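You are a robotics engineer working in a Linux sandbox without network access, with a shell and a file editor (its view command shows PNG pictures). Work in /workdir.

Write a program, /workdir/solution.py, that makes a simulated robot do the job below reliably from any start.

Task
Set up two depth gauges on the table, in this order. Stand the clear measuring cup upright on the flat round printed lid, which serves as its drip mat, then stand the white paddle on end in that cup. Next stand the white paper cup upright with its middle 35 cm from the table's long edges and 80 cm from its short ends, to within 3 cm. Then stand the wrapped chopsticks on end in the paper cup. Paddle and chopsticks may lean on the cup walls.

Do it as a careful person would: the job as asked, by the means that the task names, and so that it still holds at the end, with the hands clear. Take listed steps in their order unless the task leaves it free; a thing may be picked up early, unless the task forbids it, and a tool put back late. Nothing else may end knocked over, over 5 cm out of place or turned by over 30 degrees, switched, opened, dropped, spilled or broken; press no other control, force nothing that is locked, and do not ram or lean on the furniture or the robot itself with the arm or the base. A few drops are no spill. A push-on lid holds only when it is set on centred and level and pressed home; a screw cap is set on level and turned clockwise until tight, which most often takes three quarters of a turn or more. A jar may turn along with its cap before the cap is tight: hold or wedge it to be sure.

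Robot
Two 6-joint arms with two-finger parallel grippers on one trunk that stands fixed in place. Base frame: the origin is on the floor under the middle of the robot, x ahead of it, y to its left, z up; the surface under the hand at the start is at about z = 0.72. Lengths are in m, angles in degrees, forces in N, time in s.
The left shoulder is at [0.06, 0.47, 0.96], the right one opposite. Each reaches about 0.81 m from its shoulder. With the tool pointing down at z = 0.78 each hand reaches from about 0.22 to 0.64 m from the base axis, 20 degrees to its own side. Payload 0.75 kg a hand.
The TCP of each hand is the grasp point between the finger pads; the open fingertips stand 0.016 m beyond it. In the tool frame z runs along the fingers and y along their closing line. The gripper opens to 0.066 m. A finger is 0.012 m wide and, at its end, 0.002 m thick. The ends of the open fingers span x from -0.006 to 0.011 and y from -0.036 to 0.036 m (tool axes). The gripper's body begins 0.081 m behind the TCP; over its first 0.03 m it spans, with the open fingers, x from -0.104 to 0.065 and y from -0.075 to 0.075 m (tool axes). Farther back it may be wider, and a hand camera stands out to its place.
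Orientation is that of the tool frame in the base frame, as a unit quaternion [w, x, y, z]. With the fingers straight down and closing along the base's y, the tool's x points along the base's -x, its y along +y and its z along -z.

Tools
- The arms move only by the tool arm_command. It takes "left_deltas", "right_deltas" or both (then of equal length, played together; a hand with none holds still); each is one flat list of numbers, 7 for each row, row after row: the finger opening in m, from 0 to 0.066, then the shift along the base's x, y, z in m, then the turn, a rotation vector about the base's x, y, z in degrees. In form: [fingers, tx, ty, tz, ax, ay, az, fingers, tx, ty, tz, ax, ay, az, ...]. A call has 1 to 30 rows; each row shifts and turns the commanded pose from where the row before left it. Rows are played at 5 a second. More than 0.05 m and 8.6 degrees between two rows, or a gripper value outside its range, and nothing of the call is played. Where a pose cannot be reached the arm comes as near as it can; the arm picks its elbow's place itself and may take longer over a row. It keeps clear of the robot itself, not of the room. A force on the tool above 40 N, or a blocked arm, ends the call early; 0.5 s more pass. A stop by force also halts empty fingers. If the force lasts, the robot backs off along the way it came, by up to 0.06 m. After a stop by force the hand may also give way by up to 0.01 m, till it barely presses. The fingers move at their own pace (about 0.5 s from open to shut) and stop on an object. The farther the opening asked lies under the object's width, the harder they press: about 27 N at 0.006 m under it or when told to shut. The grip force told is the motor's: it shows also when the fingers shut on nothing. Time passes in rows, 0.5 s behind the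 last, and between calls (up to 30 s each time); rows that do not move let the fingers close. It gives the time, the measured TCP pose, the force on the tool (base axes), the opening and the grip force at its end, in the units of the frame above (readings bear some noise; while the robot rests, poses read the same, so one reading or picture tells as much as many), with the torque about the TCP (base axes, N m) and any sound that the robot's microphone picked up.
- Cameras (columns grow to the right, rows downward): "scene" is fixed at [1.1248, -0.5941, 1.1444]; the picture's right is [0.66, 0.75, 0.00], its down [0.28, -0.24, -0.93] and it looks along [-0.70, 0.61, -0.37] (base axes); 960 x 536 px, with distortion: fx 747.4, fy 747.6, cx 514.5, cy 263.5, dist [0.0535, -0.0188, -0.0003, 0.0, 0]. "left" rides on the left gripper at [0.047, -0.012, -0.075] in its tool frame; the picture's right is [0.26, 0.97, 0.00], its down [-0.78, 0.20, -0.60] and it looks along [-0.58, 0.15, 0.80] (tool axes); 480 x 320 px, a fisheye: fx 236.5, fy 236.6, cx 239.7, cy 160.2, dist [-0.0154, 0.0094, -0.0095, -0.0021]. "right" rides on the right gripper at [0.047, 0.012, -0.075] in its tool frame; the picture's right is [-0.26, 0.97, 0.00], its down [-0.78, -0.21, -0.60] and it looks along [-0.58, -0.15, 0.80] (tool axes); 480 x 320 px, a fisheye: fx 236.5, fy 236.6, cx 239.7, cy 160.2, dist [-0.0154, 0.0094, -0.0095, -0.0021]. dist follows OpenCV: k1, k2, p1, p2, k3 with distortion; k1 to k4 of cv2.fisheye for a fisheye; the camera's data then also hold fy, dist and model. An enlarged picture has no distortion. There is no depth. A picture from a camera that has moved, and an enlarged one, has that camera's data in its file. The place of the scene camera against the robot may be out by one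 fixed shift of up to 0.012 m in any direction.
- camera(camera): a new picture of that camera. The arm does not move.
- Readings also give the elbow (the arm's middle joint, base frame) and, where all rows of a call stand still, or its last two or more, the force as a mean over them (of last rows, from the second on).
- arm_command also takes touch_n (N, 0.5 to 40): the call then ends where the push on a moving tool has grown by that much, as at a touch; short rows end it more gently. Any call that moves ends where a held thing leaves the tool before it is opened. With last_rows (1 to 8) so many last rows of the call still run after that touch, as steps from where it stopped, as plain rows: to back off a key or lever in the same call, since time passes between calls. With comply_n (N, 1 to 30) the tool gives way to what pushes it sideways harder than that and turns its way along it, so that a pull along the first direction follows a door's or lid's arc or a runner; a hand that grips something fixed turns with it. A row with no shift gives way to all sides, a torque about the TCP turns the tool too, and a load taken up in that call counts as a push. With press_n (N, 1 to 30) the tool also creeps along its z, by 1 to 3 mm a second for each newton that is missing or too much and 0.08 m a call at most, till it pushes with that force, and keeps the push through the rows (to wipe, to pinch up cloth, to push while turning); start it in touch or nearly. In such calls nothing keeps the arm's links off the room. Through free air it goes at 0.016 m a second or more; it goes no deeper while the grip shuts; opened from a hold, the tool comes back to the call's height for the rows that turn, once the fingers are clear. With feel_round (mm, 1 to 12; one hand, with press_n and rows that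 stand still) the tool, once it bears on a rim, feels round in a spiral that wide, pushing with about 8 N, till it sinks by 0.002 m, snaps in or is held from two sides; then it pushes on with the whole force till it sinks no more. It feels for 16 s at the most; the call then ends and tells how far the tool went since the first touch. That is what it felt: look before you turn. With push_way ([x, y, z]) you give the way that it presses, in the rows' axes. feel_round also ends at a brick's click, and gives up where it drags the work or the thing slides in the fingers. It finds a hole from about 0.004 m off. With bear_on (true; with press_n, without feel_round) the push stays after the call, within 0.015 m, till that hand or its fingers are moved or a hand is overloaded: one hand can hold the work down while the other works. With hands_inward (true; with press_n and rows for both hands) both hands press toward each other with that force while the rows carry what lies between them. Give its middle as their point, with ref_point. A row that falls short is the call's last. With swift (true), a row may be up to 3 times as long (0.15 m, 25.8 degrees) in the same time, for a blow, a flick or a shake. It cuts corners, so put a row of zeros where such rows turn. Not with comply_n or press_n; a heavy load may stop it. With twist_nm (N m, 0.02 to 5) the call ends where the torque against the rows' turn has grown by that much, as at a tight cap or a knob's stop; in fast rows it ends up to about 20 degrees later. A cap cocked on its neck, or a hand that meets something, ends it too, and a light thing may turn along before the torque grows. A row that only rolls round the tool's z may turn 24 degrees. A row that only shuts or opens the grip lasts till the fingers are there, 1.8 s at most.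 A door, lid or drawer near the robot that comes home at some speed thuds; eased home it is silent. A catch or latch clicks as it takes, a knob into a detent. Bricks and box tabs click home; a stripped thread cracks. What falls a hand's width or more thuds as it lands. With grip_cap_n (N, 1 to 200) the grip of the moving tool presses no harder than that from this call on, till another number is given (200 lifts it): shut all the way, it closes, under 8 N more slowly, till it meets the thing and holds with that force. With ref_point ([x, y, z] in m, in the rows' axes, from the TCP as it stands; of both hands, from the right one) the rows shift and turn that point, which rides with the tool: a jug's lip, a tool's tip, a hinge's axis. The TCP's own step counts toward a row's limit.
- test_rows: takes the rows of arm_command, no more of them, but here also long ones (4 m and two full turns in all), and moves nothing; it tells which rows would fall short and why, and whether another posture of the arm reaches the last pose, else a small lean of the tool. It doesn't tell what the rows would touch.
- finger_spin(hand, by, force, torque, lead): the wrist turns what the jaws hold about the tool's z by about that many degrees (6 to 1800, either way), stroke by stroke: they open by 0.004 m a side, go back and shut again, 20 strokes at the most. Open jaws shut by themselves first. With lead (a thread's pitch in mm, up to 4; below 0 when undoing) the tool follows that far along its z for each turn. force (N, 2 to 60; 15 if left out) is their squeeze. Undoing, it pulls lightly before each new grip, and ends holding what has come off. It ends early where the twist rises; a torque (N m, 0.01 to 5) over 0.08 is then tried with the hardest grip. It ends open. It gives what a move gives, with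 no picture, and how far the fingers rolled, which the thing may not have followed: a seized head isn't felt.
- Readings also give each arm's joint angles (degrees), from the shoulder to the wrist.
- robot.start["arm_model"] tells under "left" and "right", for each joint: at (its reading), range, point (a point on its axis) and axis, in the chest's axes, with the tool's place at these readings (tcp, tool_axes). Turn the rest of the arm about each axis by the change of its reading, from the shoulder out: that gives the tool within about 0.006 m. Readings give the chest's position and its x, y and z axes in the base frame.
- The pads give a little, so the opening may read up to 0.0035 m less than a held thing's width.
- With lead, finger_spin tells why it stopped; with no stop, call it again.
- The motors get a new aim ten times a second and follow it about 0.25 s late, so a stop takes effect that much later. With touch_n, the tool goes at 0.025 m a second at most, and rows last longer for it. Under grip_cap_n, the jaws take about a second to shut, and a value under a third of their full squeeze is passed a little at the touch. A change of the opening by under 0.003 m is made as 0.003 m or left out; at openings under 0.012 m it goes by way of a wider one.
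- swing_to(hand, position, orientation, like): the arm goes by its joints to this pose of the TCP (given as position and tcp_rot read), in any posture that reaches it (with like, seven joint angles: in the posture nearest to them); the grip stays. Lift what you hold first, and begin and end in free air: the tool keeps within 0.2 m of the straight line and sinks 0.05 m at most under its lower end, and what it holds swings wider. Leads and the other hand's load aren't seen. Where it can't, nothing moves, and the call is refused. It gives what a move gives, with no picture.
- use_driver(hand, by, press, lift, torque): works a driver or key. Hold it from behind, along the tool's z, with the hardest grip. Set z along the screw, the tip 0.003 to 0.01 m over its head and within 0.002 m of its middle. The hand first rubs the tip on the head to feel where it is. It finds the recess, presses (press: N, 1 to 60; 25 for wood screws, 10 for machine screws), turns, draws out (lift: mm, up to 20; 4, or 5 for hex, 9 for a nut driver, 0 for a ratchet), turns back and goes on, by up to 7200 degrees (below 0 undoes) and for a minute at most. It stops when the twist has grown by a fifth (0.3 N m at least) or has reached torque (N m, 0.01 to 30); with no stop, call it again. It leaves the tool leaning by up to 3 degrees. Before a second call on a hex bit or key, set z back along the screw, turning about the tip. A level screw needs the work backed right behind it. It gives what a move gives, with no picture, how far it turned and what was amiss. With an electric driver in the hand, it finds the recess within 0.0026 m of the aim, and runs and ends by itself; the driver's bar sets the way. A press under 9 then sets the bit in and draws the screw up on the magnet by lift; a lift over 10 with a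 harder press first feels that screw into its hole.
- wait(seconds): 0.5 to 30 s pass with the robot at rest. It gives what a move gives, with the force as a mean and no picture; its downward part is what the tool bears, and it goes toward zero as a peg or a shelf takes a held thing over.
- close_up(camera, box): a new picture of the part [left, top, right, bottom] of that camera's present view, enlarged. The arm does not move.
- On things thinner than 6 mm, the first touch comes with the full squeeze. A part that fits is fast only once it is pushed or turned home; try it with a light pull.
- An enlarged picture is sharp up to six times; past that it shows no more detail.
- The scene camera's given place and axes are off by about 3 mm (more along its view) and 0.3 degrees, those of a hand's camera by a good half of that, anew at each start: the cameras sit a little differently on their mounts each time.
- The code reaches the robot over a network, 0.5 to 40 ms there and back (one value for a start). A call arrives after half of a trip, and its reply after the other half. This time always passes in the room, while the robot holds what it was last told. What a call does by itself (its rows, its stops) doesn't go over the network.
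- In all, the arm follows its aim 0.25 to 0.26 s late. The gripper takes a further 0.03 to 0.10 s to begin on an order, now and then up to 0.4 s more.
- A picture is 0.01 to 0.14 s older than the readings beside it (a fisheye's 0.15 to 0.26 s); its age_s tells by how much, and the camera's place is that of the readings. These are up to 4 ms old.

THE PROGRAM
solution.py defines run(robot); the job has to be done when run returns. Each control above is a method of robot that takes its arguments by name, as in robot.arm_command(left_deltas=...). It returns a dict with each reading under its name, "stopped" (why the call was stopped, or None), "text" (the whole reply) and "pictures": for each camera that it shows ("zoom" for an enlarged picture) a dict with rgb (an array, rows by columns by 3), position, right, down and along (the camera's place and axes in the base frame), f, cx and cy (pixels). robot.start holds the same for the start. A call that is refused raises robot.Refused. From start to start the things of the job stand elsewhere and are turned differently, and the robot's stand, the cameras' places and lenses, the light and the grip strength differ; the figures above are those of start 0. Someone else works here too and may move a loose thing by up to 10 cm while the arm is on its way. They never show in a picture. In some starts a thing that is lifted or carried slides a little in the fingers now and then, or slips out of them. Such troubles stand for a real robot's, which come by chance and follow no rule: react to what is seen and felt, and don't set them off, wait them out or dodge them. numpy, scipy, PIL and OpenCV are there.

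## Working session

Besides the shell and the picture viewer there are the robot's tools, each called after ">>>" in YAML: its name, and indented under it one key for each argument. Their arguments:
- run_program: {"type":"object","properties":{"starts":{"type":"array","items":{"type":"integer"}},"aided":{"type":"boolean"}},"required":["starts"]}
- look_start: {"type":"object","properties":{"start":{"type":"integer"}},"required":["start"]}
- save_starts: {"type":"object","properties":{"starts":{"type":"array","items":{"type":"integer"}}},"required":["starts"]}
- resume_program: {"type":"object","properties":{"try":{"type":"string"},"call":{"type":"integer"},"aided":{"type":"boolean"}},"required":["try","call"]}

Start 0 reads:
t: 0.0
left_position: [0.2895, 0.0165, 1.0379]
left_tcp_rot: [-0.003, 0.0, 1.0, 0.007]
left_contact_force: [0.6, -0.8, 1.0]
left_moment: [0.07, 0.05, -0.01]
left_gripper_width: 0.0659
left_grip_force: 0.0
left_joint angles: [63.2, 34.3, 0.0, 43.5, 0.0, 103.1, 63.1]
left_elbow: [0.1591, 0.2751, 1.1739]
right_position: [0.3771, -0.34, 1.0247]
right_tcp_rot: [-0.003, -0.001, 1.0, -0.003]
right_contact_force: [0.2, -0.4, 0.2]
right_moment: [0.0, 0.01, -0.03]
right_gripper_width: 0.0659
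right_grip_force: 0.1
right_joint angles: [22.3, -2.5, 0.0, 99.7, -0.1, 83.2, 22.2]
right_elbow: [0.103, -0.4522, 1.2619]
chest position: [0.0, 0.0001, 0.9601]
chest axes: [[1.0, 0.0, 0.0], [0.0, 1.0, 0.0], [0.0, 0.0, 1.0]]
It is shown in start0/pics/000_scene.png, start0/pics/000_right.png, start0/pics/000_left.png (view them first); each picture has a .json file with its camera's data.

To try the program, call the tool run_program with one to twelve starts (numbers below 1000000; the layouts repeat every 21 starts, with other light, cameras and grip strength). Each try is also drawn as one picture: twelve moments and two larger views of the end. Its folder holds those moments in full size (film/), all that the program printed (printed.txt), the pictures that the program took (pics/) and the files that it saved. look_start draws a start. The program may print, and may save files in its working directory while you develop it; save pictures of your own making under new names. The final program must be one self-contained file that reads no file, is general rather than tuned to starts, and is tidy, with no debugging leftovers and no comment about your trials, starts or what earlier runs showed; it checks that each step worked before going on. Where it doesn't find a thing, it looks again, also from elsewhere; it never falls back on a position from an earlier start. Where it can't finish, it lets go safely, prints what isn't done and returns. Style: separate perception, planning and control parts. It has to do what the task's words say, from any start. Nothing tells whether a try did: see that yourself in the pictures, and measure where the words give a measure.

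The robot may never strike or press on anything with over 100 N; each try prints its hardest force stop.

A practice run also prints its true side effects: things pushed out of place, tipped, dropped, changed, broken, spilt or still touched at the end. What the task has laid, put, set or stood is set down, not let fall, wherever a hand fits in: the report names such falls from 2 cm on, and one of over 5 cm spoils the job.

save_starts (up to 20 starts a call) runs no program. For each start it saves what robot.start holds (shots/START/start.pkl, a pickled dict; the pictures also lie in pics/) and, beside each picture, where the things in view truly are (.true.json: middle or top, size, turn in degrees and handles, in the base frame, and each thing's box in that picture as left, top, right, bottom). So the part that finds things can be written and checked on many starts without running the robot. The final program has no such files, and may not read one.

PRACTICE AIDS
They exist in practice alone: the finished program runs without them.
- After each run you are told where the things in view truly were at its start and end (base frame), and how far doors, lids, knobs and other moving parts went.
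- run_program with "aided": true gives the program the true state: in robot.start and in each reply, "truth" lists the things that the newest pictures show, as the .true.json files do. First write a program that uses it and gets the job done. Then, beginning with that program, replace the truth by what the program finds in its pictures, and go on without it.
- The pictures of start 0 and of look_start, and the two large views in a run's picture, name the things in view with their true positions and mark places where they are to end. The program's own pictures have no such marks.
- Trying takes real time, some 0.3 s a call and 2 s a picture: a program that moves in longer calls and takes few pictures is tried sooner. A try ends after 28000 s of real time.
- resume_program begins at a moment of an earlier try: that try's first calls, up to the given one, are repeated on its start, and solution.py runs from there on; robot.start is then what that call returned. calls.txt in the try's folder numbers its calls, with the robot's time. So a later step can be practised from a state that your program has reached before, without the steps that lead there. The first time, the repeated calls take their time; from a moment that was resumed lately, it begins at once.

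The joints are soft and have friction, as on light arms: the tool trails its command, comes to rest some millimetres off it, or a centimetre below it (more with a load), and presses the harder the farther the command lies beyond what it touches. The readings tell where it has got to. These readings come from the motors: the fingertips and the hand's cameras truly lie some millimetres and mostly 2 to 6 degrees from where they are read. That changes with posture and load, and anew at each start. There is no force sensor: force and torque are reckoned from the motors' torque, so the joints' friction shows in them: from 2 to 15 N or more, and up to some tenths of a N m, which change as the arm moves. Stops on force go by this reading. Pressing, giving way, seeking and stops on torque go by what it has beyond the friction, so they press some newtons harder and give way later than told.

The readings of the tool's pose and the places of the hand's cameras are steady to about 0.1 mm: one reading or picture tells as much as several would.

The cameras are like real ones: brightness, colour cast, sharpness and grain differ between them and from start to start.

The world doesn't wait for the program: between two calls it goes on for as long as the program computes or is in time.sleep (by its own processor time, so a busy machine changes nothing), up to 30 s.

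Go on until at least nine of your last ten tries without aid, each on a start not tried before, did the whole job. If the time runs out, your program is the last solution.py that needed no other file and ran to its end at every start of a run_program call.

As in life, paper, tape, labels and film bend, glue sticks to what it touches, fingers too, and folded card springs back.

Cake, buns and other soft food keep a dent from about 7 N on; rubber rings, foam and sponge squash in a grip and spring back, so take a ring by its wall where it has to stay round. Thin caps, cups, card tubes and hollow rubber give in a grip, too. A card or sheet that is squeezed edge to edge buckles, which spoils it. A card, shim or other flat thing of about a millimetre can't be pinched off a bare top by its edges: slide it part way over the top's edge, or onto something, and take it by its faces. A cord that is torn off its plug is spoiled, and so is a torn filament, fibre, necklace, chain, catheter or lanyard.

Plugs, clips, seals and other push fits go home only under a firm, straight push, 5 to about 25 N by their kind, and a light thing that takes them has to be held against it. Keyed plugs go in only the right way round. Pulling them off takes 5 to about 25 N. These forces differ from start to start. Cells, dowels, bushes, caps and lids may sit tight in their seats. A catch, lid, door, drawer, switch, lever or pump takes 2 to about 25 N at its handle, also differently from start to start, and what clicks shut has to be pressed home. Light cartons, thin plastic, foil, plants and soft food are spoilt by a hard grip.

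```bash
cd /workdir; ls -laR . | head -50; for f in start0/pics/*.json; do echo $f; cat $f; echo; done; nproc; free -g; python3 -c "import cv2, scipy, numpy; print(cv2.__version__, scipy.__version__, numpy.__version__)"; pip list 2>/dev/null
```

```text
.:
total 16
drwxr-xr-x  4 agent agent 4096 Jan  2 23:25 .
drwxr-xr-x 22 root  root  4096 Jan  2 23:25 ..
drwxr-xr-x  2 agent agent 4096 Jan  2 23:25 pics
drwxr-xr-x  3 agent agent 4096 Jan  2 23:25 start0

./pics:
total 8
drwxr-xr-x 2 agent agent 4096 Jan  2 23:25 .
drwxr-xr-x 4 agent agent 4096 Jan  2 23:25 ..

./start0:
total 12
drwxr-xr-x 3 agent agent 4096 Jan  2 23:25 .
drwxr-xr-x 4 agent agent 4096 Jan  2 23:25 ..
drwxr-xr-x 2 agent agent 4096 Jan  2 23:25 pics

./start0/pics:
total 1180
drwxr-xr-x 2 agent agent   4096 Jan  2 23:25 .
drwxr-xr-x 3 agent agent   4096 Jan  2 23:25 ..
-rw-r--r-- 1 agent agent    276 Jan  1  1970 000_left.json
-rw-r--r-- 1 agent agent 204135 Jan  1  1970 000_left.png
-rw-r--r-- 1 agent agent    279 Jan  1  1970 000_right.json
-rw-r--r-- 1 agent agent 220361 Jan  1  1970 000_right.png
-rw-r--r-- 1 agent agent    272 Jan  1  1970 000_scene.json
-rw-r--r-- 1 agent agent 759628 Jan  1  1970 000_scene.png
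start0/pics/000_left.json
{"position": [0.2435, 0.0037, 1.1132], "right": [-0.2548, 0.9668, 0.0141], "down": [0.7798, 0.1969, 0.5943], "along": [0.5718, 0.1625, -0.8041], "f": 236.5, "cx": 239.7, "cy": 160.2, "fy": 236.6, "dist": [-0.0154, 0.0094, -0.0095, -0.0021], "model": "fisheye", "age_s": 0.208}
start0/pics/000_right.json
{"position": [0.3313, -0.3267, 1.0996], "right": [0.2552, 0.9668, -0.0072], "down": [0.7793, -0.2013, 0.5933], "along": [0.5722, -0.1571, -0.8049], "f": 236.5, "cx": 239.7, "cy": 160.2, "fy": 236.6, "dist": [-0.0154, 0.0094, -0.0095, -0.0021], "model": "fisheye", "age_s": 0.204}
start0/pics/000_scene.json
{"position": [1.1248, -0.5941, 1.1444], "right": [0.6562, 0.7546, 0.0], "down": [0.2774, -0.2413, -0.93], "along": [-0.7017, 0.6103, -0.3677], "f": 747.4, "cx": 514.5, "cy": 263.5, "fy": 747.6, "dist": [0.0535, -0.0188, -0.0003, 0.0, 0], "model": "radial", "age_s": 0.059}
2
               total        used        free      shared  buff/cache   available
Mem:               3           0           3           0           0           3
Swap:              0           0           0
4.12.0 1.16.1 2.3.5
```

View /workdir/start0/pics/000_scene.png

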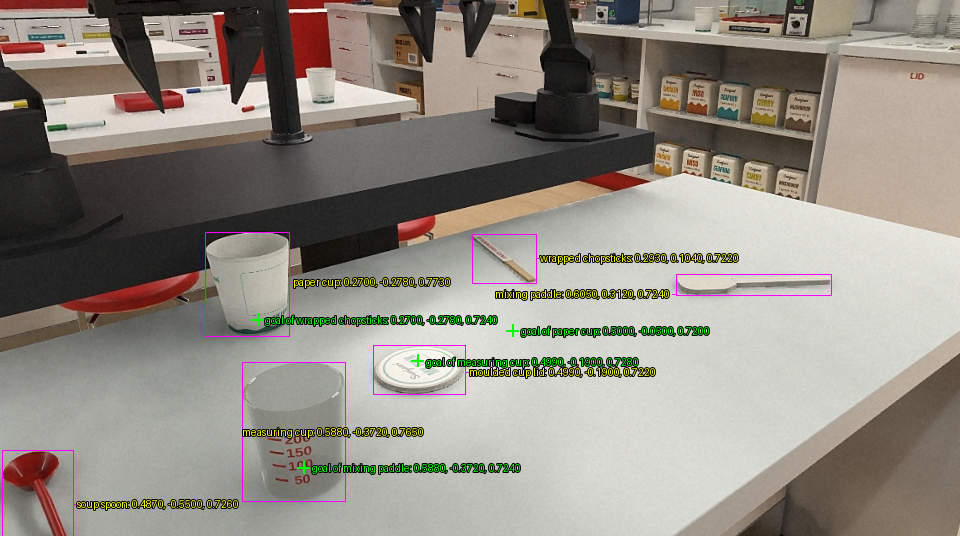

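View /workdir/start0/pics/000_right.png

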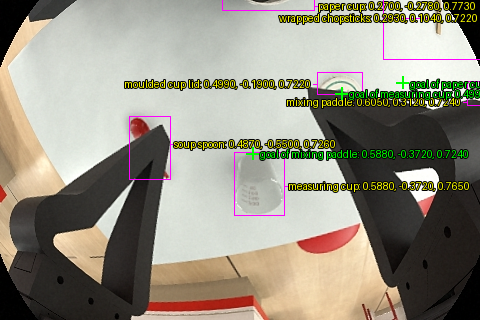

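View /workdir/start0/pics/000_left.png

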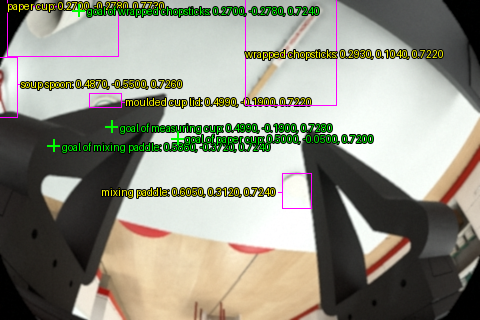

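>>> save_starts:
  starts: [0,1,2,3,4,5,6,7,8,9,10,11,12,13,14,15,16,17,18,19]

```text
shots/0: start.pkl, pics/000_scene.true.json, pics/000_right.true.json, pics/000_left.true.json
shots/1: start.pkl, pics/000_scene.true.json, pics/000_right.true.json, pics/000_left.true.json
shots/2: start.pkl, pics/000_scene.true.json, pics/000_right.true.json, pics/000_left.true.json
shots/3: start.pkl, pics/000_scene.true.json, pics/000_right.true.json, pics/000_left.true.json
shots/4: start.pkl, pics/000_scene.true.json, pics/000_right.true.json, pics/000_left.true.json
shots/5: start.pkl, pics/000_scene.true.json, pics/000_right.true.json, pics/000_left.true.json
shots/6: start.pkl, pics/000_scene.true.json, pics/000_right.true.json, pics/000_left.true.json
shots/7: start.pkl, pics/000_scene.true.json, pics/000_right.true.json, pics/000_left.true.json
shots/8: start.pkl, pics/000_scene.true.json, pics/000_right.true.json, pics/000_left.true.json
shots/9: start.pkl, pics/000_scene.true.json, pics/000_right.true.json, pics/000_left.true.json
shots/10: start.pkl, pics/000_scene.true.json, pics/000_right.true.json, pics/000_left.true.json
shots/11: start.pkl, pics/000_scene.true.json, pics/000_right.true.json, pics/000_left.true.json
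shots/12: start.pkl, pics/000_scene.true.json, pics/000_right.true.json, pics/000_left.true.json
shots/13: start.pkl, pics/000_scene.true.json, pics/000_right.true.json, pics/000_left.true.json
shots/14: start.pkl, pics/000_scene.true.json, pics/000_right.true.json, pics/000_left.true.json
shots/15: start.pkl, pics/000_scene.true.json, pics/000_right.true.json, pics/000_left.true.json
shots/16: start.pkl, pics/000_scene.true.json, pics/000_right.true.json, pics/000_left.true.json
shots/17: start.pkl, pics/000_scene.true.json, pics/000_right.true.json, pics/000_left.true.json
shots/18: start.pkl, pics/000_scene.true.json, pics/000_right.true.json, pics/000_left.true.json
shots/19: start.pkl, pics/000_scene.true.json, pics/000_right.true.json, pics/000_left.true.json
```

>>> save_starts:
  starts: [20,21,22,23,24,25,26,27,28,29,30,31,32,33,34,35,36,37,38,39]

```text
shots/20: start.pkl, pics/000_scene.true.json, pics/000_right.true.json, pics/000_left.true.json
shots/21: start.pkl, pics/000_scene.true.json, pics/000_right.true.json, pics/000_left.true.json
shots/22: start.pkl, pics/000_scene.true.json, pics/000_right.true.json, pics/000_left.true.json
shots/23: start.pkl, pics/000_scene.true.json, pics/000_right.true.json, pics/000_left.true.json
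shots/24: start.pkl, pics/000_scene.true.json, pics/000_right.true.json, pics/000_left.true.json
shots/25: start.pkl, pics/000_scene.true.json, pics/000_right.true.json, pics/000_left.true.json
shots/26: start.pkl, pics/000_scene.true.json, pics/000_right.true.json, pics/000_left.true.json
shots/27: start.pkl, pics/000_scene.true.json, pics/000_right.true.json, pics/000_left.true.json
shots/28: start.pkl, pics/000_scene.true.json, pics/000_right.true.json, pics/000_left.true.json
shots/29: start.pkl, pics/000_scene.true.json, pics/000_right.true.json, pics/000_left.true.json
shots/30: start.pkl, pics/000_scene.true.json, pics/000_right.true.json, pics/000_left.true.json
shots/31: start.pkl, pics/000_scene.true.json, pics/000_right.true.json, pics/000_left.true.json
shots/32: start.pkl, pics/000_scene.true.json, pics/000_right.true.json, pics/000_left.true.json
shots/33: start.pkl, pics/000_scene.true.json, pics/000_right.true.json, pics/000_left.true.json
shots/34: start.pkl, pics/000_scene.true.json, pics/000_right.true.json, pics/000_left.true.json
shots/35: start.pkl, pics/000_scene.true.json, pics/000_right.true.json, pics/000_left.true.json
shots/36: start.pkl, pics/000_scene.true.json, pics/000_right.true.json, pics/000_left.true.json
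shots/37: start.pkl, pics/000_scene.true.json, pics/000_right.true.json, pics/000_left.true.json
shots/38: start.pkl, pics/000_scene.true.json, pics/000_right.true.json, pics/000_left.true.json
shots/39: start.pkl, pics/000_scene.true.json, pics/000_right.true.json, pics/000_left.true.json
```

```bash
cd /workdir; ls shots/0 shots/0/pics; cat shots/0/pics/000_scene.true.json; echo; python3 -c "
import pickle,numpy as np
d=pickle.load(open('shots/0/start.pkl','rb'))
for k,v in d.items():
    if k=='pictures':
        for c,p in v.items(): print(c,{a:(b if a!='rgb' else b.shape) for a,b in p.items()})
    else: print(k,':',v)
"; python3 --version; python3 -c "import torch"; python3 -c "import sklearn"; python3 -c "import matplotlib"; python3 -c "import numba"; which gcc g++
```

```text
shots/0:
pics
start.pkl

shots/0/pics:
000_left.json
000_left.png
000_left.true.json
000_right.json
000_right.png
000_right.true.json
000_scene.json
000_scene.png
000_scene.true.json
{"time_s": 0.0, "things": [{"name": "measuring cup", "centre": [0.588, -0.372, 0.765], "size": [0.082, 0.078, 0.09], "yaw": 52.0, "tilt": 0, "foot_top_z": [0.72, 0.81], "box": [242, 362, 345, 501]}, {"name": "moulded cup lid", "centre": [0.499, -0.19, 0.722], "size": [0.1, 0.098, 0.005], "yaw": -179.0, "tilt": 0, "foot_top_z": [0.72, 0.725], "box": [373, 345, 465, 394]}, {"name": "mixing paddle", "centre": [0.605, 0.312, 0.724], "size": [0.22, 0.054, 0.008], "yaw": -125.0, "tilt": 0, "foot_top_z": [0.72, 0.728], "box": [676, 274, 831, 295]}, {"name": "beaker", "top": [0.588, -0.372, 0.724], "size": [0.047, 0.047], "yaw": 52.0}, {"name": "paper cup", "centre": [0.27, -0.278, 0.773], "size": [0.094, 0.089, 0.105], "yaw": 115.0, "tilt": 0, "foot_top_z": [0.72, 0.825], "box": [205, 232, 289, 336]}, {"name": "first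 drawing table", "top": [0.5, -0.05, 0.72], "size": [0.66, 1.56], "yaw": -180.0}, {"name": "wrapped chopsticks", "centre": [0.293, 0.104, 0.722], "size": [0.21, 0.012, 0.005], "yaw": 164.0, "tilt": 0, "foot_top_z": [0.72, 0.725], "box": [472, 234, 536, 283]}, {"name": "line cup", "top": [0.27, -0.278, 0.724], "size": [0.048, 0.048], "yaw": 115.0}, {"name": "soup spoon", "centre": [0.487, -0.55, 0.726], "size": [0.145, 0.04, 0.013], "yaw": 180.0, "tilt": 0, "foot_top_z": [0.72, 0.733], "box": [2, 450, 73, 553]}]}
stopped : None
text : t: 0.0
left_position: [0.2895, 0.0165, 1.0379]
left_tcp_rot: [-0.003, 0.0, 1.0, 0.007]
left_contact_force: [0.6, -0.8, 1.0]
left_moment: [0.07, 0.05, -0.01]
left_gripper_width: 0.0659
left_grip_force: 0.0
left_joint angles: [63.2, 34.3, 0.0, 43.5, 0.0, 103.1, 63.1]
left_elbow: [0.1591, 0.2751, 1.1739]
right_position: [0.3771, -0.34, 1.0247]
right_tcp_rot: [-0.003, -0.001, 1.0, -0.003]
right_contact_force: [0.2, -0.4, 0.2]
right_moment: [0.0, 0.01, -0.03]
right_gripper_width: 0.0659
right_grip_force: 0.1
right_joint angles: [22.3, -2.5, 0.0, 99.7, -0.1, 83.2, 22.2]
right_elbow: [0.103, -0.4522, 1.2619]
chest position: [0.0, 0.0001, 0.9601]
chest axes: [[1.0, 0.0, 0.0], [0.0, 1.0, 0.0], [0.0, 0.0, 1.0]]
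t : 0.0
left_position : [0.2895, 0.0165, 1.0379]
left_tcp_rot : [-0.003, 0.0, 1.0, 0.007]
left_contact_force : [0.6, -0.8, 1.0]
left_moment : [0.07, 0.05, -0.01]
left_gripper_width : 0.0659
left_grip_force : 0.0
left_joint angles : [63.2, 34.3, 0.0, 43.5, 0.0, 103.1, 63.1]
left_elbow : [0.1591, 0.2751, 1.1739]
right_position : [0.3771, -0.34, 1.0247]
right_tcp_rot : [-0.003, -0.001, 1.0, -0.003]
right_contact_force : [0.2, -0.4, 0.2]
right_moment : [0.0, 0.01, -0.03]
right_gripper_width : 0.0659
right_grip_force : 0.1
right_joint angles : [22.3, -2.5, 0.0, 99.7, -0.1, 83.2, 22.2]
right_elbow : [0.103, -0.4522, 1.2619]
chest position : [0.0, 0.0001, 0.9601]
chest axes : [[1.0, 0.0, 0.0], [0.0, 1.0, 0.0], [0.0, 0.0, 1.0]]
scene {'position': array([ 1.1248, -0.5941,  1.1444]), 'right': array([0.6562, 0.7546, 0.    ]), 'down': array([ 0.2774, -0.2413, -0.93  ]), 'along': array([-0.7017,  0.6103, -0.3677]), 'f': 747.4, 'cx': 514.5, 'cy': 263.5, 'fy': 747.6, 'dist': array([ 0.0535, -0.0188, -0.0003,  0.    ,  0.    ]), 'model': 'radial', 'age_s': 0.059, 'rgb': (536, 960, 3)}
right {'position': array([ 0.3313, -0.3267,  1.0996]), 'right': array([ 0.2552,  0.9668, -0.0072]), 'down': array([ 0.7793, -0.2013,  0.5933]), 'along': array([ 0.5722, -0.1571, -0.8049]), 'f': 236.5, 'cx': 239.7, 'cy': 160.2, 'fy': 236.6, 'dist': array([-0.0154,  0.0094, -0.0095, -0.0021]), 'model': 'fisheye', 'age_s': 0.204, 'rgb': (320, 480, 3)}
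left {'position': array([0.2435, 0.0037, 1.1132]), 'right': array([-0.2548,  0.9668,  0.0141]), 'down': array([0.7798, 0.1969, 0.5943]), 'along': array([ 0.5718,  0.1625, -0.8041]), 'f': 236.5, 'cx': 239.7, 'cy': 160.2, 'fy': 236.6, 'dist': array([-0.0154,  0.0094, -0.0095, -0.0021]), 'model': 'fisheye', 'age_s': 0.208, 'rgb': (320, 480, 3)}
arm_model : {'left': {'at': [63.15, 34.31, 0.0, 43.49, 0.02, 103.14, 63.07], 'range': [[-175.0, 175.0], [-104.0, 70.0], [0.0, 0.0], [2.0, 178.0], [-175.0, 175.0], [-105.0, 126.0], [-175.0, 175.0]], 'point': [[0.06, 0.47, -0.0481], [0.06, 0.47, 0.0], [0.06, 0.47, 0.0], [0.1586, 0.2752, 0.2142], [0.2469, 0.1008, 0.2565], [0.291, 0.0136, 0.2777], [0.2902, 0.0151, 0.1729]], 'axis': [[0.0, 0.0, -1.0], [0.8922, 0.4516, 0.0], [0.0, 0.0, 0.0], [0.8922, 0.4516, 0.0], [-0.4414, 0.872, -0.2114], [0.8923, 0.4515, -0.0004], [0.0077, -0.0143, 0.9999]], 'slides': [False, False, False, False, False, False, False], 'tcp': [0.2895, 0.0165, 0.0779], 'tool_axes': [[-1.0, 0.0006, 0.0069], [0.0007, 0.9999, 0.0143], [-0.0069, 0.0143, -0.9999]]}, 'right': {'at': [22.34, -2.46, 0.0, 99.73, -0.08, 83.2, 22.23], 'range': [[-175.0, 175.0], [-104.0, 70.0], [0.0, 0.0], [2.0, 178.0], [-175.0, 175.0], [-105.0, 126.0], [-175.0, 175.0]], 'point': [[0.06, -0.47, -0.048], [0.06, -0.47, 0.0], [0.06, -0.47, 0.0], [0.1031, -0.4523, 0.3023], [0.2866, -0.3769, 0.277], [0.3784, -0.3392, 0.2643], [0.3776, -0.3396, 0.1596]], 'axis': [[0.0, 0.0, 1.0], [-0.3801, 0.9249, 0.0], [0.0, 0.0, 0.0], [-0.3801, 0.9249, 0.0], [0.9175, 0.3771, -0.1265], [-0.3803, 0.9249, -0.0015], [-0.007, -0.0045, -1.0]], 'slides': [False, False, False, False, False, False, False], 'tcp': [0.377, -0.34, 0.0646], 'tool_axes': [[-1.0, -0.0014, 0.0063], [-0.0014, 1.0, -0.0045], [-0.0063, -0.0045, -1.0]]}}
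Python 3.13.15Traceback (most recent call last):
  File "<string>", line 1, in <module>
    import torch
ModuleNotFoundError: No module named 'torch'
Traceback (most recent call last):
  File "<string>", line 1, in <module>
    import sklearn
ModuleNotFoundError: No module named 'sklearn'
Traceback (most recent call last):
  File "<string>", line 1, in <module>
    import matplotlib
ModuleNotFoundError: No module named 'matplotlib'
Traceback (most recent call last):
  File "<string>", line 1, in <module>
    import numba
ModuleNotFoundError: No module named 'numba'
which: no gcc in (/usr/local/sbin:/usr/local/bin:/usr/sbin:/usr/bin:/sbin:/bin)
which: no g++ in (/usr/local/sbin:/usr/local/bin:/usr/sbin:/usr/bin:/sbin:/bin)
```

```bash
cd /workdir; mkdir -p dev; cat > dev/common.py <<'EOF'
import pickle, json, numpy as np, cv2
def load(s):
    return pickle.load(open(f'/workdir/shots/{s}/start.pkl','rb'))
def truth(s):
    T={}
    for c in ('scene','left','right'):
        for t in json.load(open(f'/workdir/shots/{s}/pics/000_{c}.true.json'))['things']:
            T.setdefault(t['name'],dict(t)); T[t['name']].setdefault('cams',[]).append(c)
    return T
def montage(ims,cols,path):
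    h=max(i.shape[0] for i in ims); w=max(i.shape[1] for i in ims)
    rows=(len(ims)+cols-1)//cols
    M=np.zeros((rows*h,cols*w,3),np.uint8)
    for k,i in enumerate(ims):
        if i.ndim==2: i=np.dstack([i]*3)
        M[k//cols*h:k//cols*h+i.shape[0],k%cols*w:k%cols*w+i.shape[1]]=i
    cv2.imwrite(path,M[...,::-1])
EOF
cd dev; python3 -c "
from common import *
for s in range(40):
    d=load(s);T=truth(s)
    p=d['pictures']['scene']
    print('==',s,'cam',p['position'],p['along'],p['f'],p['cx'],p['cy'],p['rgb'].shape,'L',d['left_position'],'R',d['right_position'],d['chest position'], d['arm_model']['left']['point'][1])
    if s<23:
      for n,t in T.items():
        if n in('beaker','line cup'):continue
        print('   ',n,t.get('centre',t.get('top')),t['size'],t['yaw'],t.get('tilt'),''.join(c[0] for c in t['cams']))
for k in range(4):
    ims=[]
    for s in range(6*k,6*k+6):
        im=load(s)['pictures']['scene']['rgb'].copy(); cv2.putText(im,str(s),(10,40),0,1.3,(0,255,0),3); ims.append(im)
    montage(ims,2,f'm{k}.png')
"
```

```text
== 0 cam [ 1.1248 -0.5941  1.1444] [-0.7017  0.6103 -0.3677] 747.4 514.5 263.5 (536, 960, 3) L [0.2895, 0.0165, 1.0379] R [0.3771, -0.34, 1.0247] [0.0, 0.0001, 0.9601] [0.06, 0.47, 0.0]
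    measuring cup [0.588, -0.372, 0.765] [0.082, 0.078, 0.09] 52.0 0 slr
    moulded cup lid [0.499, -0.19, 0.722] [0.1, 0.098, 0.005] -179.0 0 slr
    mixing paddle [0.605, 0.312, 0.724] [0.22, 0.054, 0.008] -125.0 0 slr
    paper cup [0.27, -0.278, 0.773] [0.094, 0.089, 0.105] 115.0 0 slr
    first drawing table [0.5, -0.05, 0.72] [0.66, 1.56] -180.0 None slr
    wrapped chopsticks [0.293, 0.104, 0.722] [0.21, 0.012, 0.005] 164.0 0 slr
    soup spoon [0.487, -0.55, 0.726] [0.145, 0.04, 0.013] 180.0 0 slr
== 1 cam [ 0.7574 -1.2379  1.1381] [-0.3671  0.8786 -0.3055] 747.4 514.5 263.5 (536, 960, 3) L [0.3454, 0.076, 0.97] R [0.2526, -0.7733, 1.0234] [-0.0, -0.0001, 0.96] [0.06, 0.47, 0.0]
    measuring cup [0.761, -0.482, 0.765] [0.082, 0.078, 0.09] 34.0 0 slr
    moulded cup lid [0.624, -0.145, 0.722] [0.1, 0.098, 0.005] -155.0 0 slr
    mixing paddle [0.602, 0.266, 0.724] [0.22, 0.054, 0.008] 34.0 0 slr
    paper cup [0.514, -0.272, 0.773] [0.094, 0.089, 0.105] -1.0 0 slr
    wrapped chopsticks [0.338, 0.261, 0.722] [0.21, 0.012, 0.005] -136.0 0 slr
== 2 cam [0.9851 0.6522 1.2375] [-0.5335 -0.6782 -0.5053] 561.1 514.5 263.5 (536, 960, 3) L [0.3499, 0.0512, 0.9884] R [0.2288, -0.7851, 0.975] [-0.0001, 0.0, 0.9599] [0.06, 0.47, 0.0]
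    measuring cup [0.678, -0.451, 0.765] [0.082, 0.078, 0.09] 57.0 0 slr
    moulded cup lid [0.471, -0.278, 0.722] [0.1, 0.098, 0.005] -172.0 0 slr
    mixing paddle [0.678, 0.221, 0.724] [0.22, 0.054, 0.008] -72.0 0 slr
    paper cup [0.331, -0.278, 0.773] [0.094, 0.089, 0.105] -70.0 0 slr
    first drawing table [0.45, -0.1, 0.72] [0.66, 1.56] -180.0 None slr
    wrapped chopsticks [0.311, 0.286, 0.722] [0.21, 0.012, 0.005] -64.0 0 slr
== 3 cam [1.3337 0.0223 1.2052] [-0.9073 -0.1745 -0.3827] 747.4 514.5 263.5 (536, 960, 3) L [0.29, -0.0026, 1.0377] R [0.2057, -0.7978, 0.9574] [0.0001, 0.0001, 0.96] [0.06, 0.47, 0.0]
    measuring cup [0.59, -0.469, 0.765] [0.082, 0.078, 0.09] -179.0 0 slr
    moulded cup lid [0.663, -0.19, 0.722] [0.1, 0.098, 0.005] 163.0 0 slr
    mixing paddle [0.546, 0.153, 0.724] [0.22, 0.054, 0.008] -64.0 0 slr
    paper cup [0.265, -0.357, 0.773] [0.094, 0.089, 0.105] 92.0 0 slr
    first drawing table [0.5, -0.05, 0.72] [0.66, 1.56] 180.0 None slr
    wrapped chopsticks [0.411, 0.116, 0.722] [0.21, 0.012, 0.005] 89.0 0 slr
== 4 cam [ 0.9985 -0.7091  1.0868] [-0.7017  0.637  -0.3192] 747.4 514.5 263.5 (536, 960, 3) L [0.3529, 0.0264, 0.964] R [0.3679, -0.4586, 1.028] [0.0, 0.0001, 0.96] [0.06, 0.47, 0.0]
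    measuring cup [0.522, -0.457, 0.765] [0.082, 0.078, 0.09] -25.0 0 slr
    moulded cup lid [0.532, -0.187, 0.722] [0.1, 0.098, 0.005] 44.0 0 slr
    mixing paddle [0.487, 0.085, 0.724] [0.22, 0.054, 0.008] -120.0 0 slr
    paper cup [0.336, -0.307, 0.773] [0.094, 0.089, 0.105] 99.0 0 slr
    first drawing table [0.5, -0.05, 0.72] [0.66, 1.56] -180.0 None slr
    wrapped chopsticks [0.284, 0.222, 0.722] [0.21, 0.012, 0.005] 10.0 0 slr
    soup spoon [0.505, -0.55, 0.726] [0.145, 0.04, 0.013] 180.0 0 slr
== 5 cam [1.0903 0.3872 1.187 ] [-0.7497 -0.47   -0.4658] 627.0 514.5 263.5 (536, 960, 3) L [0.29, 0.0124, 1.0387] R [0.3412, -0.338, 0.9388] [-0.0001, -0.0002, 0.9601] [0.06, 0.47, 0.0]
    measuring cup [0.475, -0.308, 0.765] [0.082, 0.078, 0.09] 118.0 0 slr
    moulded cup lid [0.429, -0.149, 0.722] [0.1, 0.098, 0.005] -172.0 0 slr
    mixing paddle [0.583, 0.153, 0.724] [0.22, 0.054, 0.008] 159.0 0 slr
    paper cup [0.293, -0.37, 0.773] [0.094, 0.089, 0.105] 90.0 0 slr
    first drawing table [0.55, -0.05, 0.72] [0.66, 1.56] -180.0 None slr
    wrapped chopsticks [0.336, 0.146, 0.722] [0.21, 0.012, 0.005] 118.0 0 slr
    soup spoon [0.512, -0.55, 0.726] [0.145, 0.04, 0.013] 180.0 0 slr
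== 6 cam [ 0.7995 -0.8376  1.1124] [-0.4506  0.8325 -0.3225] 747.4 514.5 263.5 (536, 960, 3) L [0.3489, 0.0597, 0.9972] R [0.4104, -0.3849, 1.0212] [0.0001, -0.0, 0.9601] [0.06, 0.47, 0.0]
    measuring cup [0.442, -0.348, 0.765] [0.082, 0.078, 0.09] -21.0 0 slr
    moulded cup lid [0.536, -0.175, 0.722] [0.1, 0.098, 0.005] -115.0 0 slr
    mixing paddle [0.577, 0.274, 0.724] [0.22, 0.054, 0.008] -132.0 0 slr
    paper cup [0.259, -0.239, 0.773] [0.094, 0.089, 0.105] 89.0 0 slr
    first drawing table [0.5, -0.05, 0.72] [0.66, 1.56] -180.0 None slr
    wrapped chopsticks [0.319, 0.211, 0.722] [0.21, 0.012, 0.005] -61.0 0 slr
    soup spoon [0.464, -0.55, 0.726] [0.145, 0.04, 0.013] 180.0 0 slr
== 7 cam [ 1.091  -0.6493  1.1116] [-0.6602  0.6854 -0.3071] 747.4 514.5 263.5 (536, 960, 3) L [0.4076, 0.0945, 0.9548] R [0.4544, -0.2544, 0.9566] [-0.0001, 0.0001, 0.9599] [0.06, 0.47, 0.0]
    measuring cup [0.651, -0.198, 0.765] [0.082, 0.078, 0.09] 114.0 0 slr
    moulded cup lid [0.473, -0.207, 0.722] [0.1, 0.098, 0.005] 97.0 0 slr
    mixing paddle [0.7, 0.246, 0.724] [0.22, 0.054, 0.008] 49.0 0 slr
    paper cup [0.327, -0.308, 0.773] [0.094, 0.089, 0.105] -175.0 0 slr
    first drawing table [0.6, -0.05, 0.72] [0.66, 1.56] 180.0 None slr
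    wrapped chopsticks [0.448, 0.303, 0.722] [0.21, 0.012, 0.005] 39.0 0 slr
    soup spoon [0.544, -0.55, 0.726] [0.145, 0.04, 0.013] 180.0 0 slr
== 8 cam [ 0.7154 -0.8196  1.1583] [-0.3226  0.8361 -0.4438] 638.6 514.5 263.5 (536, 960, 3) L [0.2887, 0.028, 1.0383] R [0.3643, -0.2601, 1.0138] [-0.0002, -0.0001, 0.96] [0.06, 0.47, 0.0]
    measuring cup [0.641, -0.374, 0.765] [0.082, 0.078, 0.09] -171.0 0 slr
    moulded cup lid [0.692, -0.175, 0.722] [0.1, 0.098, 0.005] 143.0 0 slr
    mixing paddle [0.616, 0.09, 0.724] [0.22, 0.054, 0.008] -99.0 0 slr
    paper cup [0.412, -0.284, 0.773] [0.094, 0.089, 0.105] -14.0 0 slr
    first drawing table [0.55, 0.0, 0.72] [0.66, 1.56] 180.0 None slr
    wrapped chopsticks [0.385, 0.263, 0.722] [0.21, 0.012, 0.005] -46.0 0 slr
== 9 cam [0.8301 0.7126 1.2564] [-0.4233 -0.7744 -0.4702] 678.8 514.5 263.5 (536, 960, 3) L [0.354, -0.0003, 0.9547] R [0.4519, -0.3934, 1.0298] [0.0001, -0.0, 0.9601] [0.06, 0.47, 0.0]
    measuring cup [0.693, -0.469, 0.765] [0.082, 0.078, 0.09] 8.0 0 slr
    moulded cup lid [0.685, -0.231, 0.722] [0.1, 0.098, 0.005] -156.0 0 slr
    mixing paddle [0.555, 0.137, 0.724] [0.22, 0.054, 0.008] 70.0 0 slr
    paper cup [0.299, -0.287, 0.773] [0.094, 0.089, 0.105] -94.0 0 slr
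    first drawing table [0.55, -0.1, 0.72] [0.66, 1.56] 180.0 None slr
    wrapped chopsticks [0.278, 0.268, 0.722] [0.21, 0.012, 0.005] 86.0 0 slr
    soup spoon [0.603, -0.6, 0.726] [0.145, 0.04, 0.013] 180.0 0 slr
== 10 cam [1.2381 0.1837 1.2088] [-0.8138 -0.3783 -0.4412] 714.5 514.5 263.5 (536, 960, 3) L [0.2902, -0.0008, 1.0379] R [0.3196, -0.4191, 1.0352] [0.0001, 0.0001, 0.9601] [0.06, 0.47, 0.0]
    measuring cup [0.666, -0.506, 0.765] [0.082, 0.078, 0.09] -25.0 0 slr
    moulded cup lid [0.577, -0.312, 0.722] [0.1, 0.098, 0.005] 132.0 0 slr
    mixing paddle [0.532, 0.204, 0.724] [0.22, 0.054, 0.008] -169.0 0 slr
    paper cup [0.409, -0.263, 0.773] [0.094, 0.089, 0.105] 44.0 0 slr
    first drawing table [0.5, -0.15, 0.72] [0.66, 1.56] 180.0 None slr
    wrapped chopsticks [0.296, 0.011, 0.722] [0.21, 0.012, 0.005] -159.0 0 slr
    soup spoon [0.567, -0.65, 0.726] [0.145, 0.04, 0.013] 180.0 0 slr
== 11 cam [0.2415 0.9024 1.0969] [ 0.262  -0.9234 -0.2806] 747.4 514.5 263.5 (536, 960, 3) L [0.3493, 0.0569, 1.0237] R [0.2445, -0.7804, 0.9425] [-0.0002, -0.0, 0.96] [0.06, 0.47, 0.0]
    measuring cup [0.636, -0.433, 0.765] [0.082, 0.078, 0.09] -135.0 0 slr
    moulded cup lid [0.631, -0.193, 0.722] [0.1, 0.098, 0.005] -135.0 0 slr
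    mixing paddle [0.697, 0.262, 0.724] [0.22, 0.054, 0.008] -66.0 0 slr
    paper cup [0.283, -0.26, 0.773] [0.094, 0.089, 0.105] 96.0 0 slr
    first drawing table [0.5, -0.05, 0.72] [0.66, 1.56] 180.0 None slr
    wrapped chopsticks [0.314, 0.215, 0.722] [0.21, 0.012, 0.005] -153.0 0 slr
    soup spoon [0.527, -0.55, 0.726] [0.145, 0.04, 0.013] 180.0 0 slr
== 12 cam [1.1709 0.0465 1.1602] [-0.923  -0.081  -0.3763] 747.4 514.5 263.5 (536, 960, 3) L [0.3477, 0.0678, 0.9713] R [0.4722, -0.3639, 0.9558] [0.0001, -0.0, 0.96] [0.06, 0.47, 0.0]
    measuring cup [0.571, -0.293, 0.765] [0.082, 0.078, 0.09] 125.0 0 slr
    moulded cup lid [0.377, -0.128, 0.722] [0.1, 0.098, 0.005] 27.0 0 slr
    mixing paddle [0.551, 0.195, 0.724] [0.22, 0.054, 0.008] -97.0 0 slr
    paper cup [0.244, -0.273, 0.773] [0.094, 0.089, 0.105] 77.0 0 slr
    first drawing table [0.55, 0.0, 0.72] [0.66, 1.56] -180.0 None slr
    wrapped chopsticks [0.379, 0.168, 0.722] [0.21, 0.012, 0.005] 74.0 0 slr
    soup spoon [0.489, -0.5, 0.726] [0.145, 0.04, 0.013] 180.0 0 slr
== 13 cam [ 0.8374 -0.8645  1.1718] [-0.4419  0.8011 -0.4035] 745.2 514.5 263.5 (536, 960, 3) L [0.3478, 0.0646, 0.9672] R [0.4312, -0.359, 0.9951] [0.0, 0.0001, 0.96] [0.06, 0.47, 0.0]
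    measuring cup [0.736, -0.306, 0.765] [0.082, 0.078, 0.09] 13.0 0 slr
    moulded cup lid [0.62, -0.105, 0.722] [0.1, 0.098, 0.005] -124.0 0 slr
    mixing paddle [0.692, 0.201, 0.724] [0.22, 0.054, 0.008] 117.0 0 slr
    paper cup [0.329, -0.356, 0.773] [0.094, 0.089, 0.105] -10.0 0 slr
    first drawing table [0.45, 0.0, 0.72] [0.66, 1.56] -180.0 None slr
    wrapped chopsticks [0.383, 0.095, 0.722] [0.21, 0.012, 0.005] 9.0 0 slr
    soup spoon [0.555, -0.545, 0.726] [0.145, 0.04, 0.013] 180.0 0 slr
== 14 cam [ 1.0137 -0.7323  1.0819] [-0.711   0.6463 -0.2772] 747.4 514.5 263.5 (536, 960, 3) L [0.2885, -0.0279, 0.9689] R [0.3651, -0.4497, 0.9896] [-0.0, -0.0, 0.9601] [0.06, 0.47, 0.0]
    measuring cup [0.449, -0.431, 0.765] [0.082, 0.078, 0.09] -99.0 0 slr
    moulded cup lid [0.532, -0.254, 0.722] [0.1, 0.098, 0.005] -148.0 0 slr
    mixing paddle [0.509, 0.154, 0.724] [0.22, 0.054, 0.008] -146.0 0 slr
    paper cup [0.304, -0.44, 0.773] [0.094, 0.089, 0.105] -159.0 0 slr
    first drawing table [0.55, -0.1, 0.72] [0.66, 1.56] -180.0 None slr
    wrapped chopsticks [0.351, 0.139, 0.722] [0.21, 0.012, 0.005] 104.0 0 slr
    soup spoon [0.488, -0.6, 0.726] [0.145, 0.04, 0.013] 180.0 0 slr
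== 15 cam [ 0.7034 -1.099   1.2517] [-0.3766  0.8412 -0.388 ] 747.4 514.5 263.5 (536, 960, 3) L [0.3249, 0.1407, 1.0359] R [0.3035, -0.7368, 0.944] [-0.0002, 0.0002, 0.96] [0.06, 0.47, 0.0]
    measuring cup [0.637, -0.32, 0.765] [0.082, 0.078, 0.09] 60.0 0 slr
    moulded cup lid [0.532, -0.158, 0.722] [0.1, 0.098, 0.005] -63.0 0 slr
    mixing paddle [0.504, 0.353, 0.724] [0.22, 0.054, 0.008] 88.0 0 slr
    paper cup [0.254, -0.106, 0.773] [0.094, 0.089, 0.105] -50.0 0 slr
    first drawing table [0.55, 0.0, 0.72] [0.66, 1.56] 180.0 None slr
    wrapped chopsticks [0.256, 0.329, 0.722] [0.21, 0.012, 0.005] 86.0 0 slr
    soup spoon [0.502, -0.5, 0.726] [0.145, 0.04, 0.013] 180.0 0 slr
== 16 cam [ 1.4354 -0.4259  1.1866] [-0.9204  0.2378 -0.3104] 682.9 514.5 263.5 (536, 960, 3) L [0.3367, 0.1118, 1.0351] R [0.2879, -0.7501, 0.9476] [-0.0001, 0.0, 0.9601] [0.06, 0.47, 0.0]
    measuring cup [0.574, -0.339, 0.765] [0.082, 0.078, 0.09] -99.0 0 slr
    moulded cup lid [0.514, -0.136, 0.722] [0.1, 0.098, 0.005] -146.0 0 slr
    mixing paddle [0.639, 0.251, 0.724] [0.22, 0.054, 0.008] 107.0 0 slr
    paper cup [0.457, -0.275, 0.773] [0.094, 0.089, 0.105] 17.0 0 slr
    first drawing table [0.5, 0.15, 0.72] [0.66, 1.56] 180.0 None slr
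    wrapped chopsticks [0.433, 0.354, 0.722] [0.21, 0.012, 0.005] -159.0 0 slr
    soup spoon [0.605, -0.523, 0.726] [0.145, 0.04, 0.013] 180.0 0 slr
== 17 cam [ 0.4673 -0.8214  1.095 ] [-0.088   0.9321 -0.3513] 713.7 514.5 263.5 (536, 960, 3) L [0.3496, 0.053, 0.9594] R [0.4049, -0.3118, 1.0392] [-0.0, -0.0001, 0.96] [0.06, 0.47, 0.0]
    measuring cup [0.521, -0.313, 0.765] [0.082, 0.078, 0.09] 84.0 0 slr
    moulded cup lid [0.671, -0.176, 0.722] [0.1, 0.098, 0.005] 143.0 0 slr
    mixing paddle [0.55, 0.126, 0.724] [0.22, 0.054, 0.008] -103.0 0 slr
    paper cup [0.382, -0.306, 0.773] [0.094, 0.089, 0.105] -161.0 0 slr
    first drawing table [0.5, -0.05, 0.72] [0.66, 1.56] 180.0 None slr
    wrapped chopsticks [0.377, 0.225, 0.722] [0.21, 0.012, 0.005] 45.0 0 slr
== 18 cam [1.2868 0.1988 1.2472] [-0.8079 -0.3387 -0.4823] 672.8 514.5 263.5 (536, 960, 3) L [0.2888, -0.0121, 0.9075] R [0.3157, -0.3628, 0.9405] [-0.0001, -0.0001, 0.96] [0.06, 0.47, 0.0]
    measuring cup [0.683, -0.497, 0.765] [0.082, 0.078, 0.09] -125.0 0 slr
    moulded cup lid [0.683, -0.296, 0.722] [0.1, 0.098, 0.005] 36.0 0 slr
    mixing paddle [0.677, 0.211, 0.724] [0.22, 0.054, 0.008] 93.0 0 slr
    paper cup [0.333, -0.372, 0.773] [0.094, 0.089, 0.105] -117.0 0 slr
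    first drawing table [0.5, 0.0, 0.72] [0.66, 1.56] -180.0 None slr
    wrapped chopsticks [0.425, 0.118, 0.722] [0.21, 0.012, 0.005] 164.0 0 slr
== 19 cam [1.0247 0.4875 1.2087] [-0.5857 -0.6635 -0.4655] 608.4 514.5 263.5 (536, 960, 3) L [0.2904, -0.0056, 1.0384] R [0.3952, -0.3734, 0.975] [-0.0, -0.0001, 0.9599] [0.06, 0.47, 0.0]
    measuring cup [0.763, -0.395, 0.765] [0.082, 0.078, 0.09] -108.0 0 slr
    moulded cup lid [0.496, -0.409, 0.722] [0.1, 0.098, 0.005] 79.0 0 slr
    mixing paddle [0.566, 0.132, 0.724] [0.22, 0.054, 0.008] 150.0 0 slr
    paper cup [0.334, -0.356, 0.773] [0.094, 0.089, 0.105] 127.0 0 slr
    first drawing table [0.5, 0.0, 0.72] [0.66, 1.56] 180.0 None slr
    wrapped chopsticks [0.274, 0.15, 0.722] [0.21, 0.012, 0.005] -52.0 0 slr
    soup spoon [0.605, -0.69, 0.726] [0.145, 0.04, 0.013] 180.0 0 slr
== 20 cam [ 0.0724 -0.7908  1.1465] [ 0.5135  0.7726 -0.3734] 747.4 514.5 263.5 (536, 960, 3) L [0.4114, 0.0731, 0.9451] R [0.4532, -0.3539, 1.0194] [0.0001, 0.0001, 0.96] [0.06, 0.47, 0.0]
    measuring cup [0.747, -0.36, 0.765] [0.082, 0.078, 0.09] 179.0 0 slr
    moulded cup lid [0.669, -0.242, 0.722] [0.1, 0.098, 0.005] -174.0 0 slr
    mixing paddle [0.622, 0.313, 0.724] [0.22, 0.054, 0.008] 17.0 0 slr
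    paper cup [0.403, -0.297, 0.773] [0.094, 0.089, 0.105] 59.0 0 slr
    first drawing table [0.45, 0.0, 0.72] [0.66, 1.56] 180.0 None slr
    wrapped chopsticks [0.399, 0.347, 0.722] [0.21, 0.012, 0.005] -75.0 0 slr
    soup spoon [0.555, -0.572, 0.726] [0.145, 0.04, 0.013] 180.0 0 slr
== 21 cam [1.2858 0.1992 1.2025] [-0.8861 -0.2004 -0.4179] 718.4 514.5 263.5 (536, 960, 3) L [0.4114, 0.0705, 0.9332] R [0.3916, -0.391, 0.9812] [-0.0, -0.0002, 0.96] [0.06, 0.47, 0.0]
    measuring cup [0.588, -0.372, 0.765] [0.082, 0.078, 0.09] 52.0 0 slr
    moulded cup lid [0.499, -0.19, 0.722] [0.1, 0.098, 0.005] -179.0 0 slr
    mixing paddle [0.605, 0.312, 0.724] [0.22, 0.054, 0.008] -125.0 0 slr
    paper cup [0.27, -0.278, 0.773] [0.094, 0.089, 0.105] 115.0 0 slr
    first drawing table [0.5, -0.05, 0.72] [0.66, 1.56] -180.0 None slr
    wrapped chopsticks [0.293, 0.104, 0.722] [0.21, 0.012, 0.005] 164.0 0 slr
    soup spoon [0.487, -0.55, 0.726] [0.145, 0.04, 0.013] 180.0 0 slr
== 22 cam [0.4218 1.0803 1.459 ] [ 0.0628 -0.868  -0.4926] 747.4 514.5 263.5 (536, 960, 3) L [0.3485, 0.0643, 1.0268] R [0.2535, -0.7747, 0.9344] [-0.0, 0.0, 0.9599] [0.06, 0.47, 0.0]
    measuring cup [0.761, -0.482, 0.765] [0.082, 0.078, 0.09] 34.0 0 slr
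    moulded cup lid [0.624, -0.145, 0.722] [0.1, 0.098, 0.005] -155.0 0 slr
    mixing paddle [0.602, 0.266, 0.724] [0.22, 0.054, 0.008] 34.0 0 slr
    paper cup [0.514, -0.272, 0.773] [0.094, 0.089, 0.105] -1.0 0 slr
    first drawing table [0.5, -0.1, 0.72] [0.66, 1.56] -180.0 None slr
    wrapped chopsticks [0.338, 0.261, 0.722] [0.21, 0.012, 0.005] -136.0 0 slr
== 23 cam [1.2751 0.2187 1.2508] [-0.8102 -0.3166 -0.4933] 635.4 514.5 263.5 (536, 960, 3) L [0.3494, 0.052, 0.969] R [0.3172, -0.3178, 0.9586] [-0.0001, 0.0001, 0.9601] [0.06, 0.47, 0.0]
== 24 cam [1.2321 0.2102 1.2597] [-0.8094 -0.3613 -0.463 ] 712.2 514.5 263.5 (536, 960, 3) L [0.2879, -0.028, 0.9528] R [0.206, -0.7977, 0.9863] [-0.0, 0.0001, 0.96] [0.06, 0.47, 0.0]
== 25 cam [ 0.9563 -0.9924  1.2862] [-0.66    0.6062 -0.4438] 747.4 514.5 263.5 (536, 960, 3) L [0.2882, -0.0253, 0.9661] R [0.2076, -0.7973, 0.9999] [-0.0, -0.0, 0.96] [0.06, 0.47, 0.0]
== 26 cam [ 0.5001 -0.9489  1.1461] [-0.2023  0.9121 -0.3566] 747.4 514.5 263.5 (536, 960, 3) L [0.4147, 0.0519, 0.9364] R [0.4097, -0.361, 0.9812] [0.0002, -0.0001, 0.9597] [0.06, 0.47, 0.0]
== 27 cam [ 0.2391 -0.9605  1.137 ] [ 0.0472  0.9376 -0.3445] 747.4 514.5 263.5 (536, 960, 3) L [0.3504, 0.0499, 0.9779] R [0.4256, -0.4191, 0.9655] [-0.0003, 0.0, 0.9599] [0.06, 0.47, 0.0]
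== 28 cam [ 1.0283 -0.6666  1.2123] [-0.5999  0.6798 -0.422 ] 747.4 514.5 263.5 (536, 960, 3) L [0.3443, 0.0849, 1.0203] R [0.4172, -0.2413, 0.9354] [0.0001, -0.0001, 0.96] [0.06, 0.47, 0.0]
== 29 cam [-0.0513 -1.0393  1.3378] [ 0.4634  0.7814 -0.4179] 747.4 514.5 263.5 (536, 960, 3) L [0.4135, 0.0558, 0.9314] R [0.4006, -0.3614, 0.9555] [-0.0001, -0.0, 0.9602] [0.06, 0.47, 0.0]
== 30 cam [1.0477 0.5698 1.2159] [-0.6338 -0.6447 -0.4275] 708.6 514.5 263.5 (536, 960, 3) L [0.29, 0.0074, 1.0378] R [0.4091, -0.4367, 0.957] [0.0001, 0.0001, 0.96] [0.06, 0.47, 0.0]
== 31 cam [ 0.8593 -1.1937  1.0759] [-0.5411  0.8035 -0.2482] 747.4 514.5 263.5 (536, 960, 3) L [0.2885, -0.0152, 0.9077] R [0.2007, -0.7997, 0.9926] [0.0001, -0.0001, 0.9599] [0.06, 0.47, 0.0]
== 32 cam [1.3855 0.2495 1.2498] [-0.8466 -0.2885 -0.4472] 701.4 514.5 263.5 (536, 960, 3) L [0.4074, 0.0903, 0.9363] R [0.2448, -0.7808, 0.9962] [0.0001, -0.0001, 0.9601] [0.06, 0.47, 0.0]
== 33 cam [0.7929 1.0205 1.3778] [-0.3132 -0.8291 -0.4632] 747.4 514.5 263.5 (536, 960, 3) L [0.3508, 0.0527, 1.0214] R [0.3759, -0.3556, 1.0218] [-0.0001, -0.0001, 0.96] [0.06, 0.47, 0.0]
== 34 cam [ 0.6203 -0.9174  1.2322] [-0.2292  0.8603 -0.4554] 747.4 514.5 263.5 (536, 960, 3) L [0.4067, 0.0952, 0.9485] R [0.4007, -0.3332, 0.9308] [-0.0, 0.0, 0.9599] [0.06, 0.47, 0.0]
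== 35 cam [1.3832 0.4379 1.3578] [-0.7904 -0.4245 -0.4416] 747.4 514.5 263.5 (536, 960, 3) L [0.286, -0.0423, 0.9068] R [0.3569, -0.4617, 1.009] [-0.0001, -0.0002, 0.9599] [0.06, 0.47, 0.0]
== 36 cam [1.2854 0.3188 1.2001] [-0.8711 -0.3222 -0.3705] 747.4 514.5 263.5 (536, 960, 3) L [0.3407, 0.0959, 1.0323] R [0.3045, -0.738, 0.9878] [-0.0, 0.0001, 0.96] [0.06, 0.47, 0.0]
== 37 cam [ 0.9062 -1.0749  1.2125] [-0.5418  0.7706 -0.3357] 747.4 514.5 263.5 (536, 960, 3) L [0.3957, 0.1353, 0.9518] R [0.2877, -0.7493, 0.9253] [-0.0002, 0.0001, 0.9598] [0.06, 0.47, 0.0]
== 38 cam [ 0.4063 -0.8361  1.0413] [-0.0086  0.9633 -0.2683] 725.7 514.5 263.5 (536, 960, 3) L [0.2879, 0.0323, 1.0377] R [0.3751, -0.3728, 1.0131] [-0.0, 0.0001, 0.96] [0.06, 0.47, 0.0]
== 39 cam [0.69   0.7261 1.3129] [-0.2249 -0.7996 -0.5568] 516.9 514.5 263.5 (536, 960, 3) L [0.4161, 0.0345, 0.9285] R [0.2172, -0.7929, 1.0] [-0.0002, 0.0002, 0.9599] [0.06, 0.47, 0.0]
```

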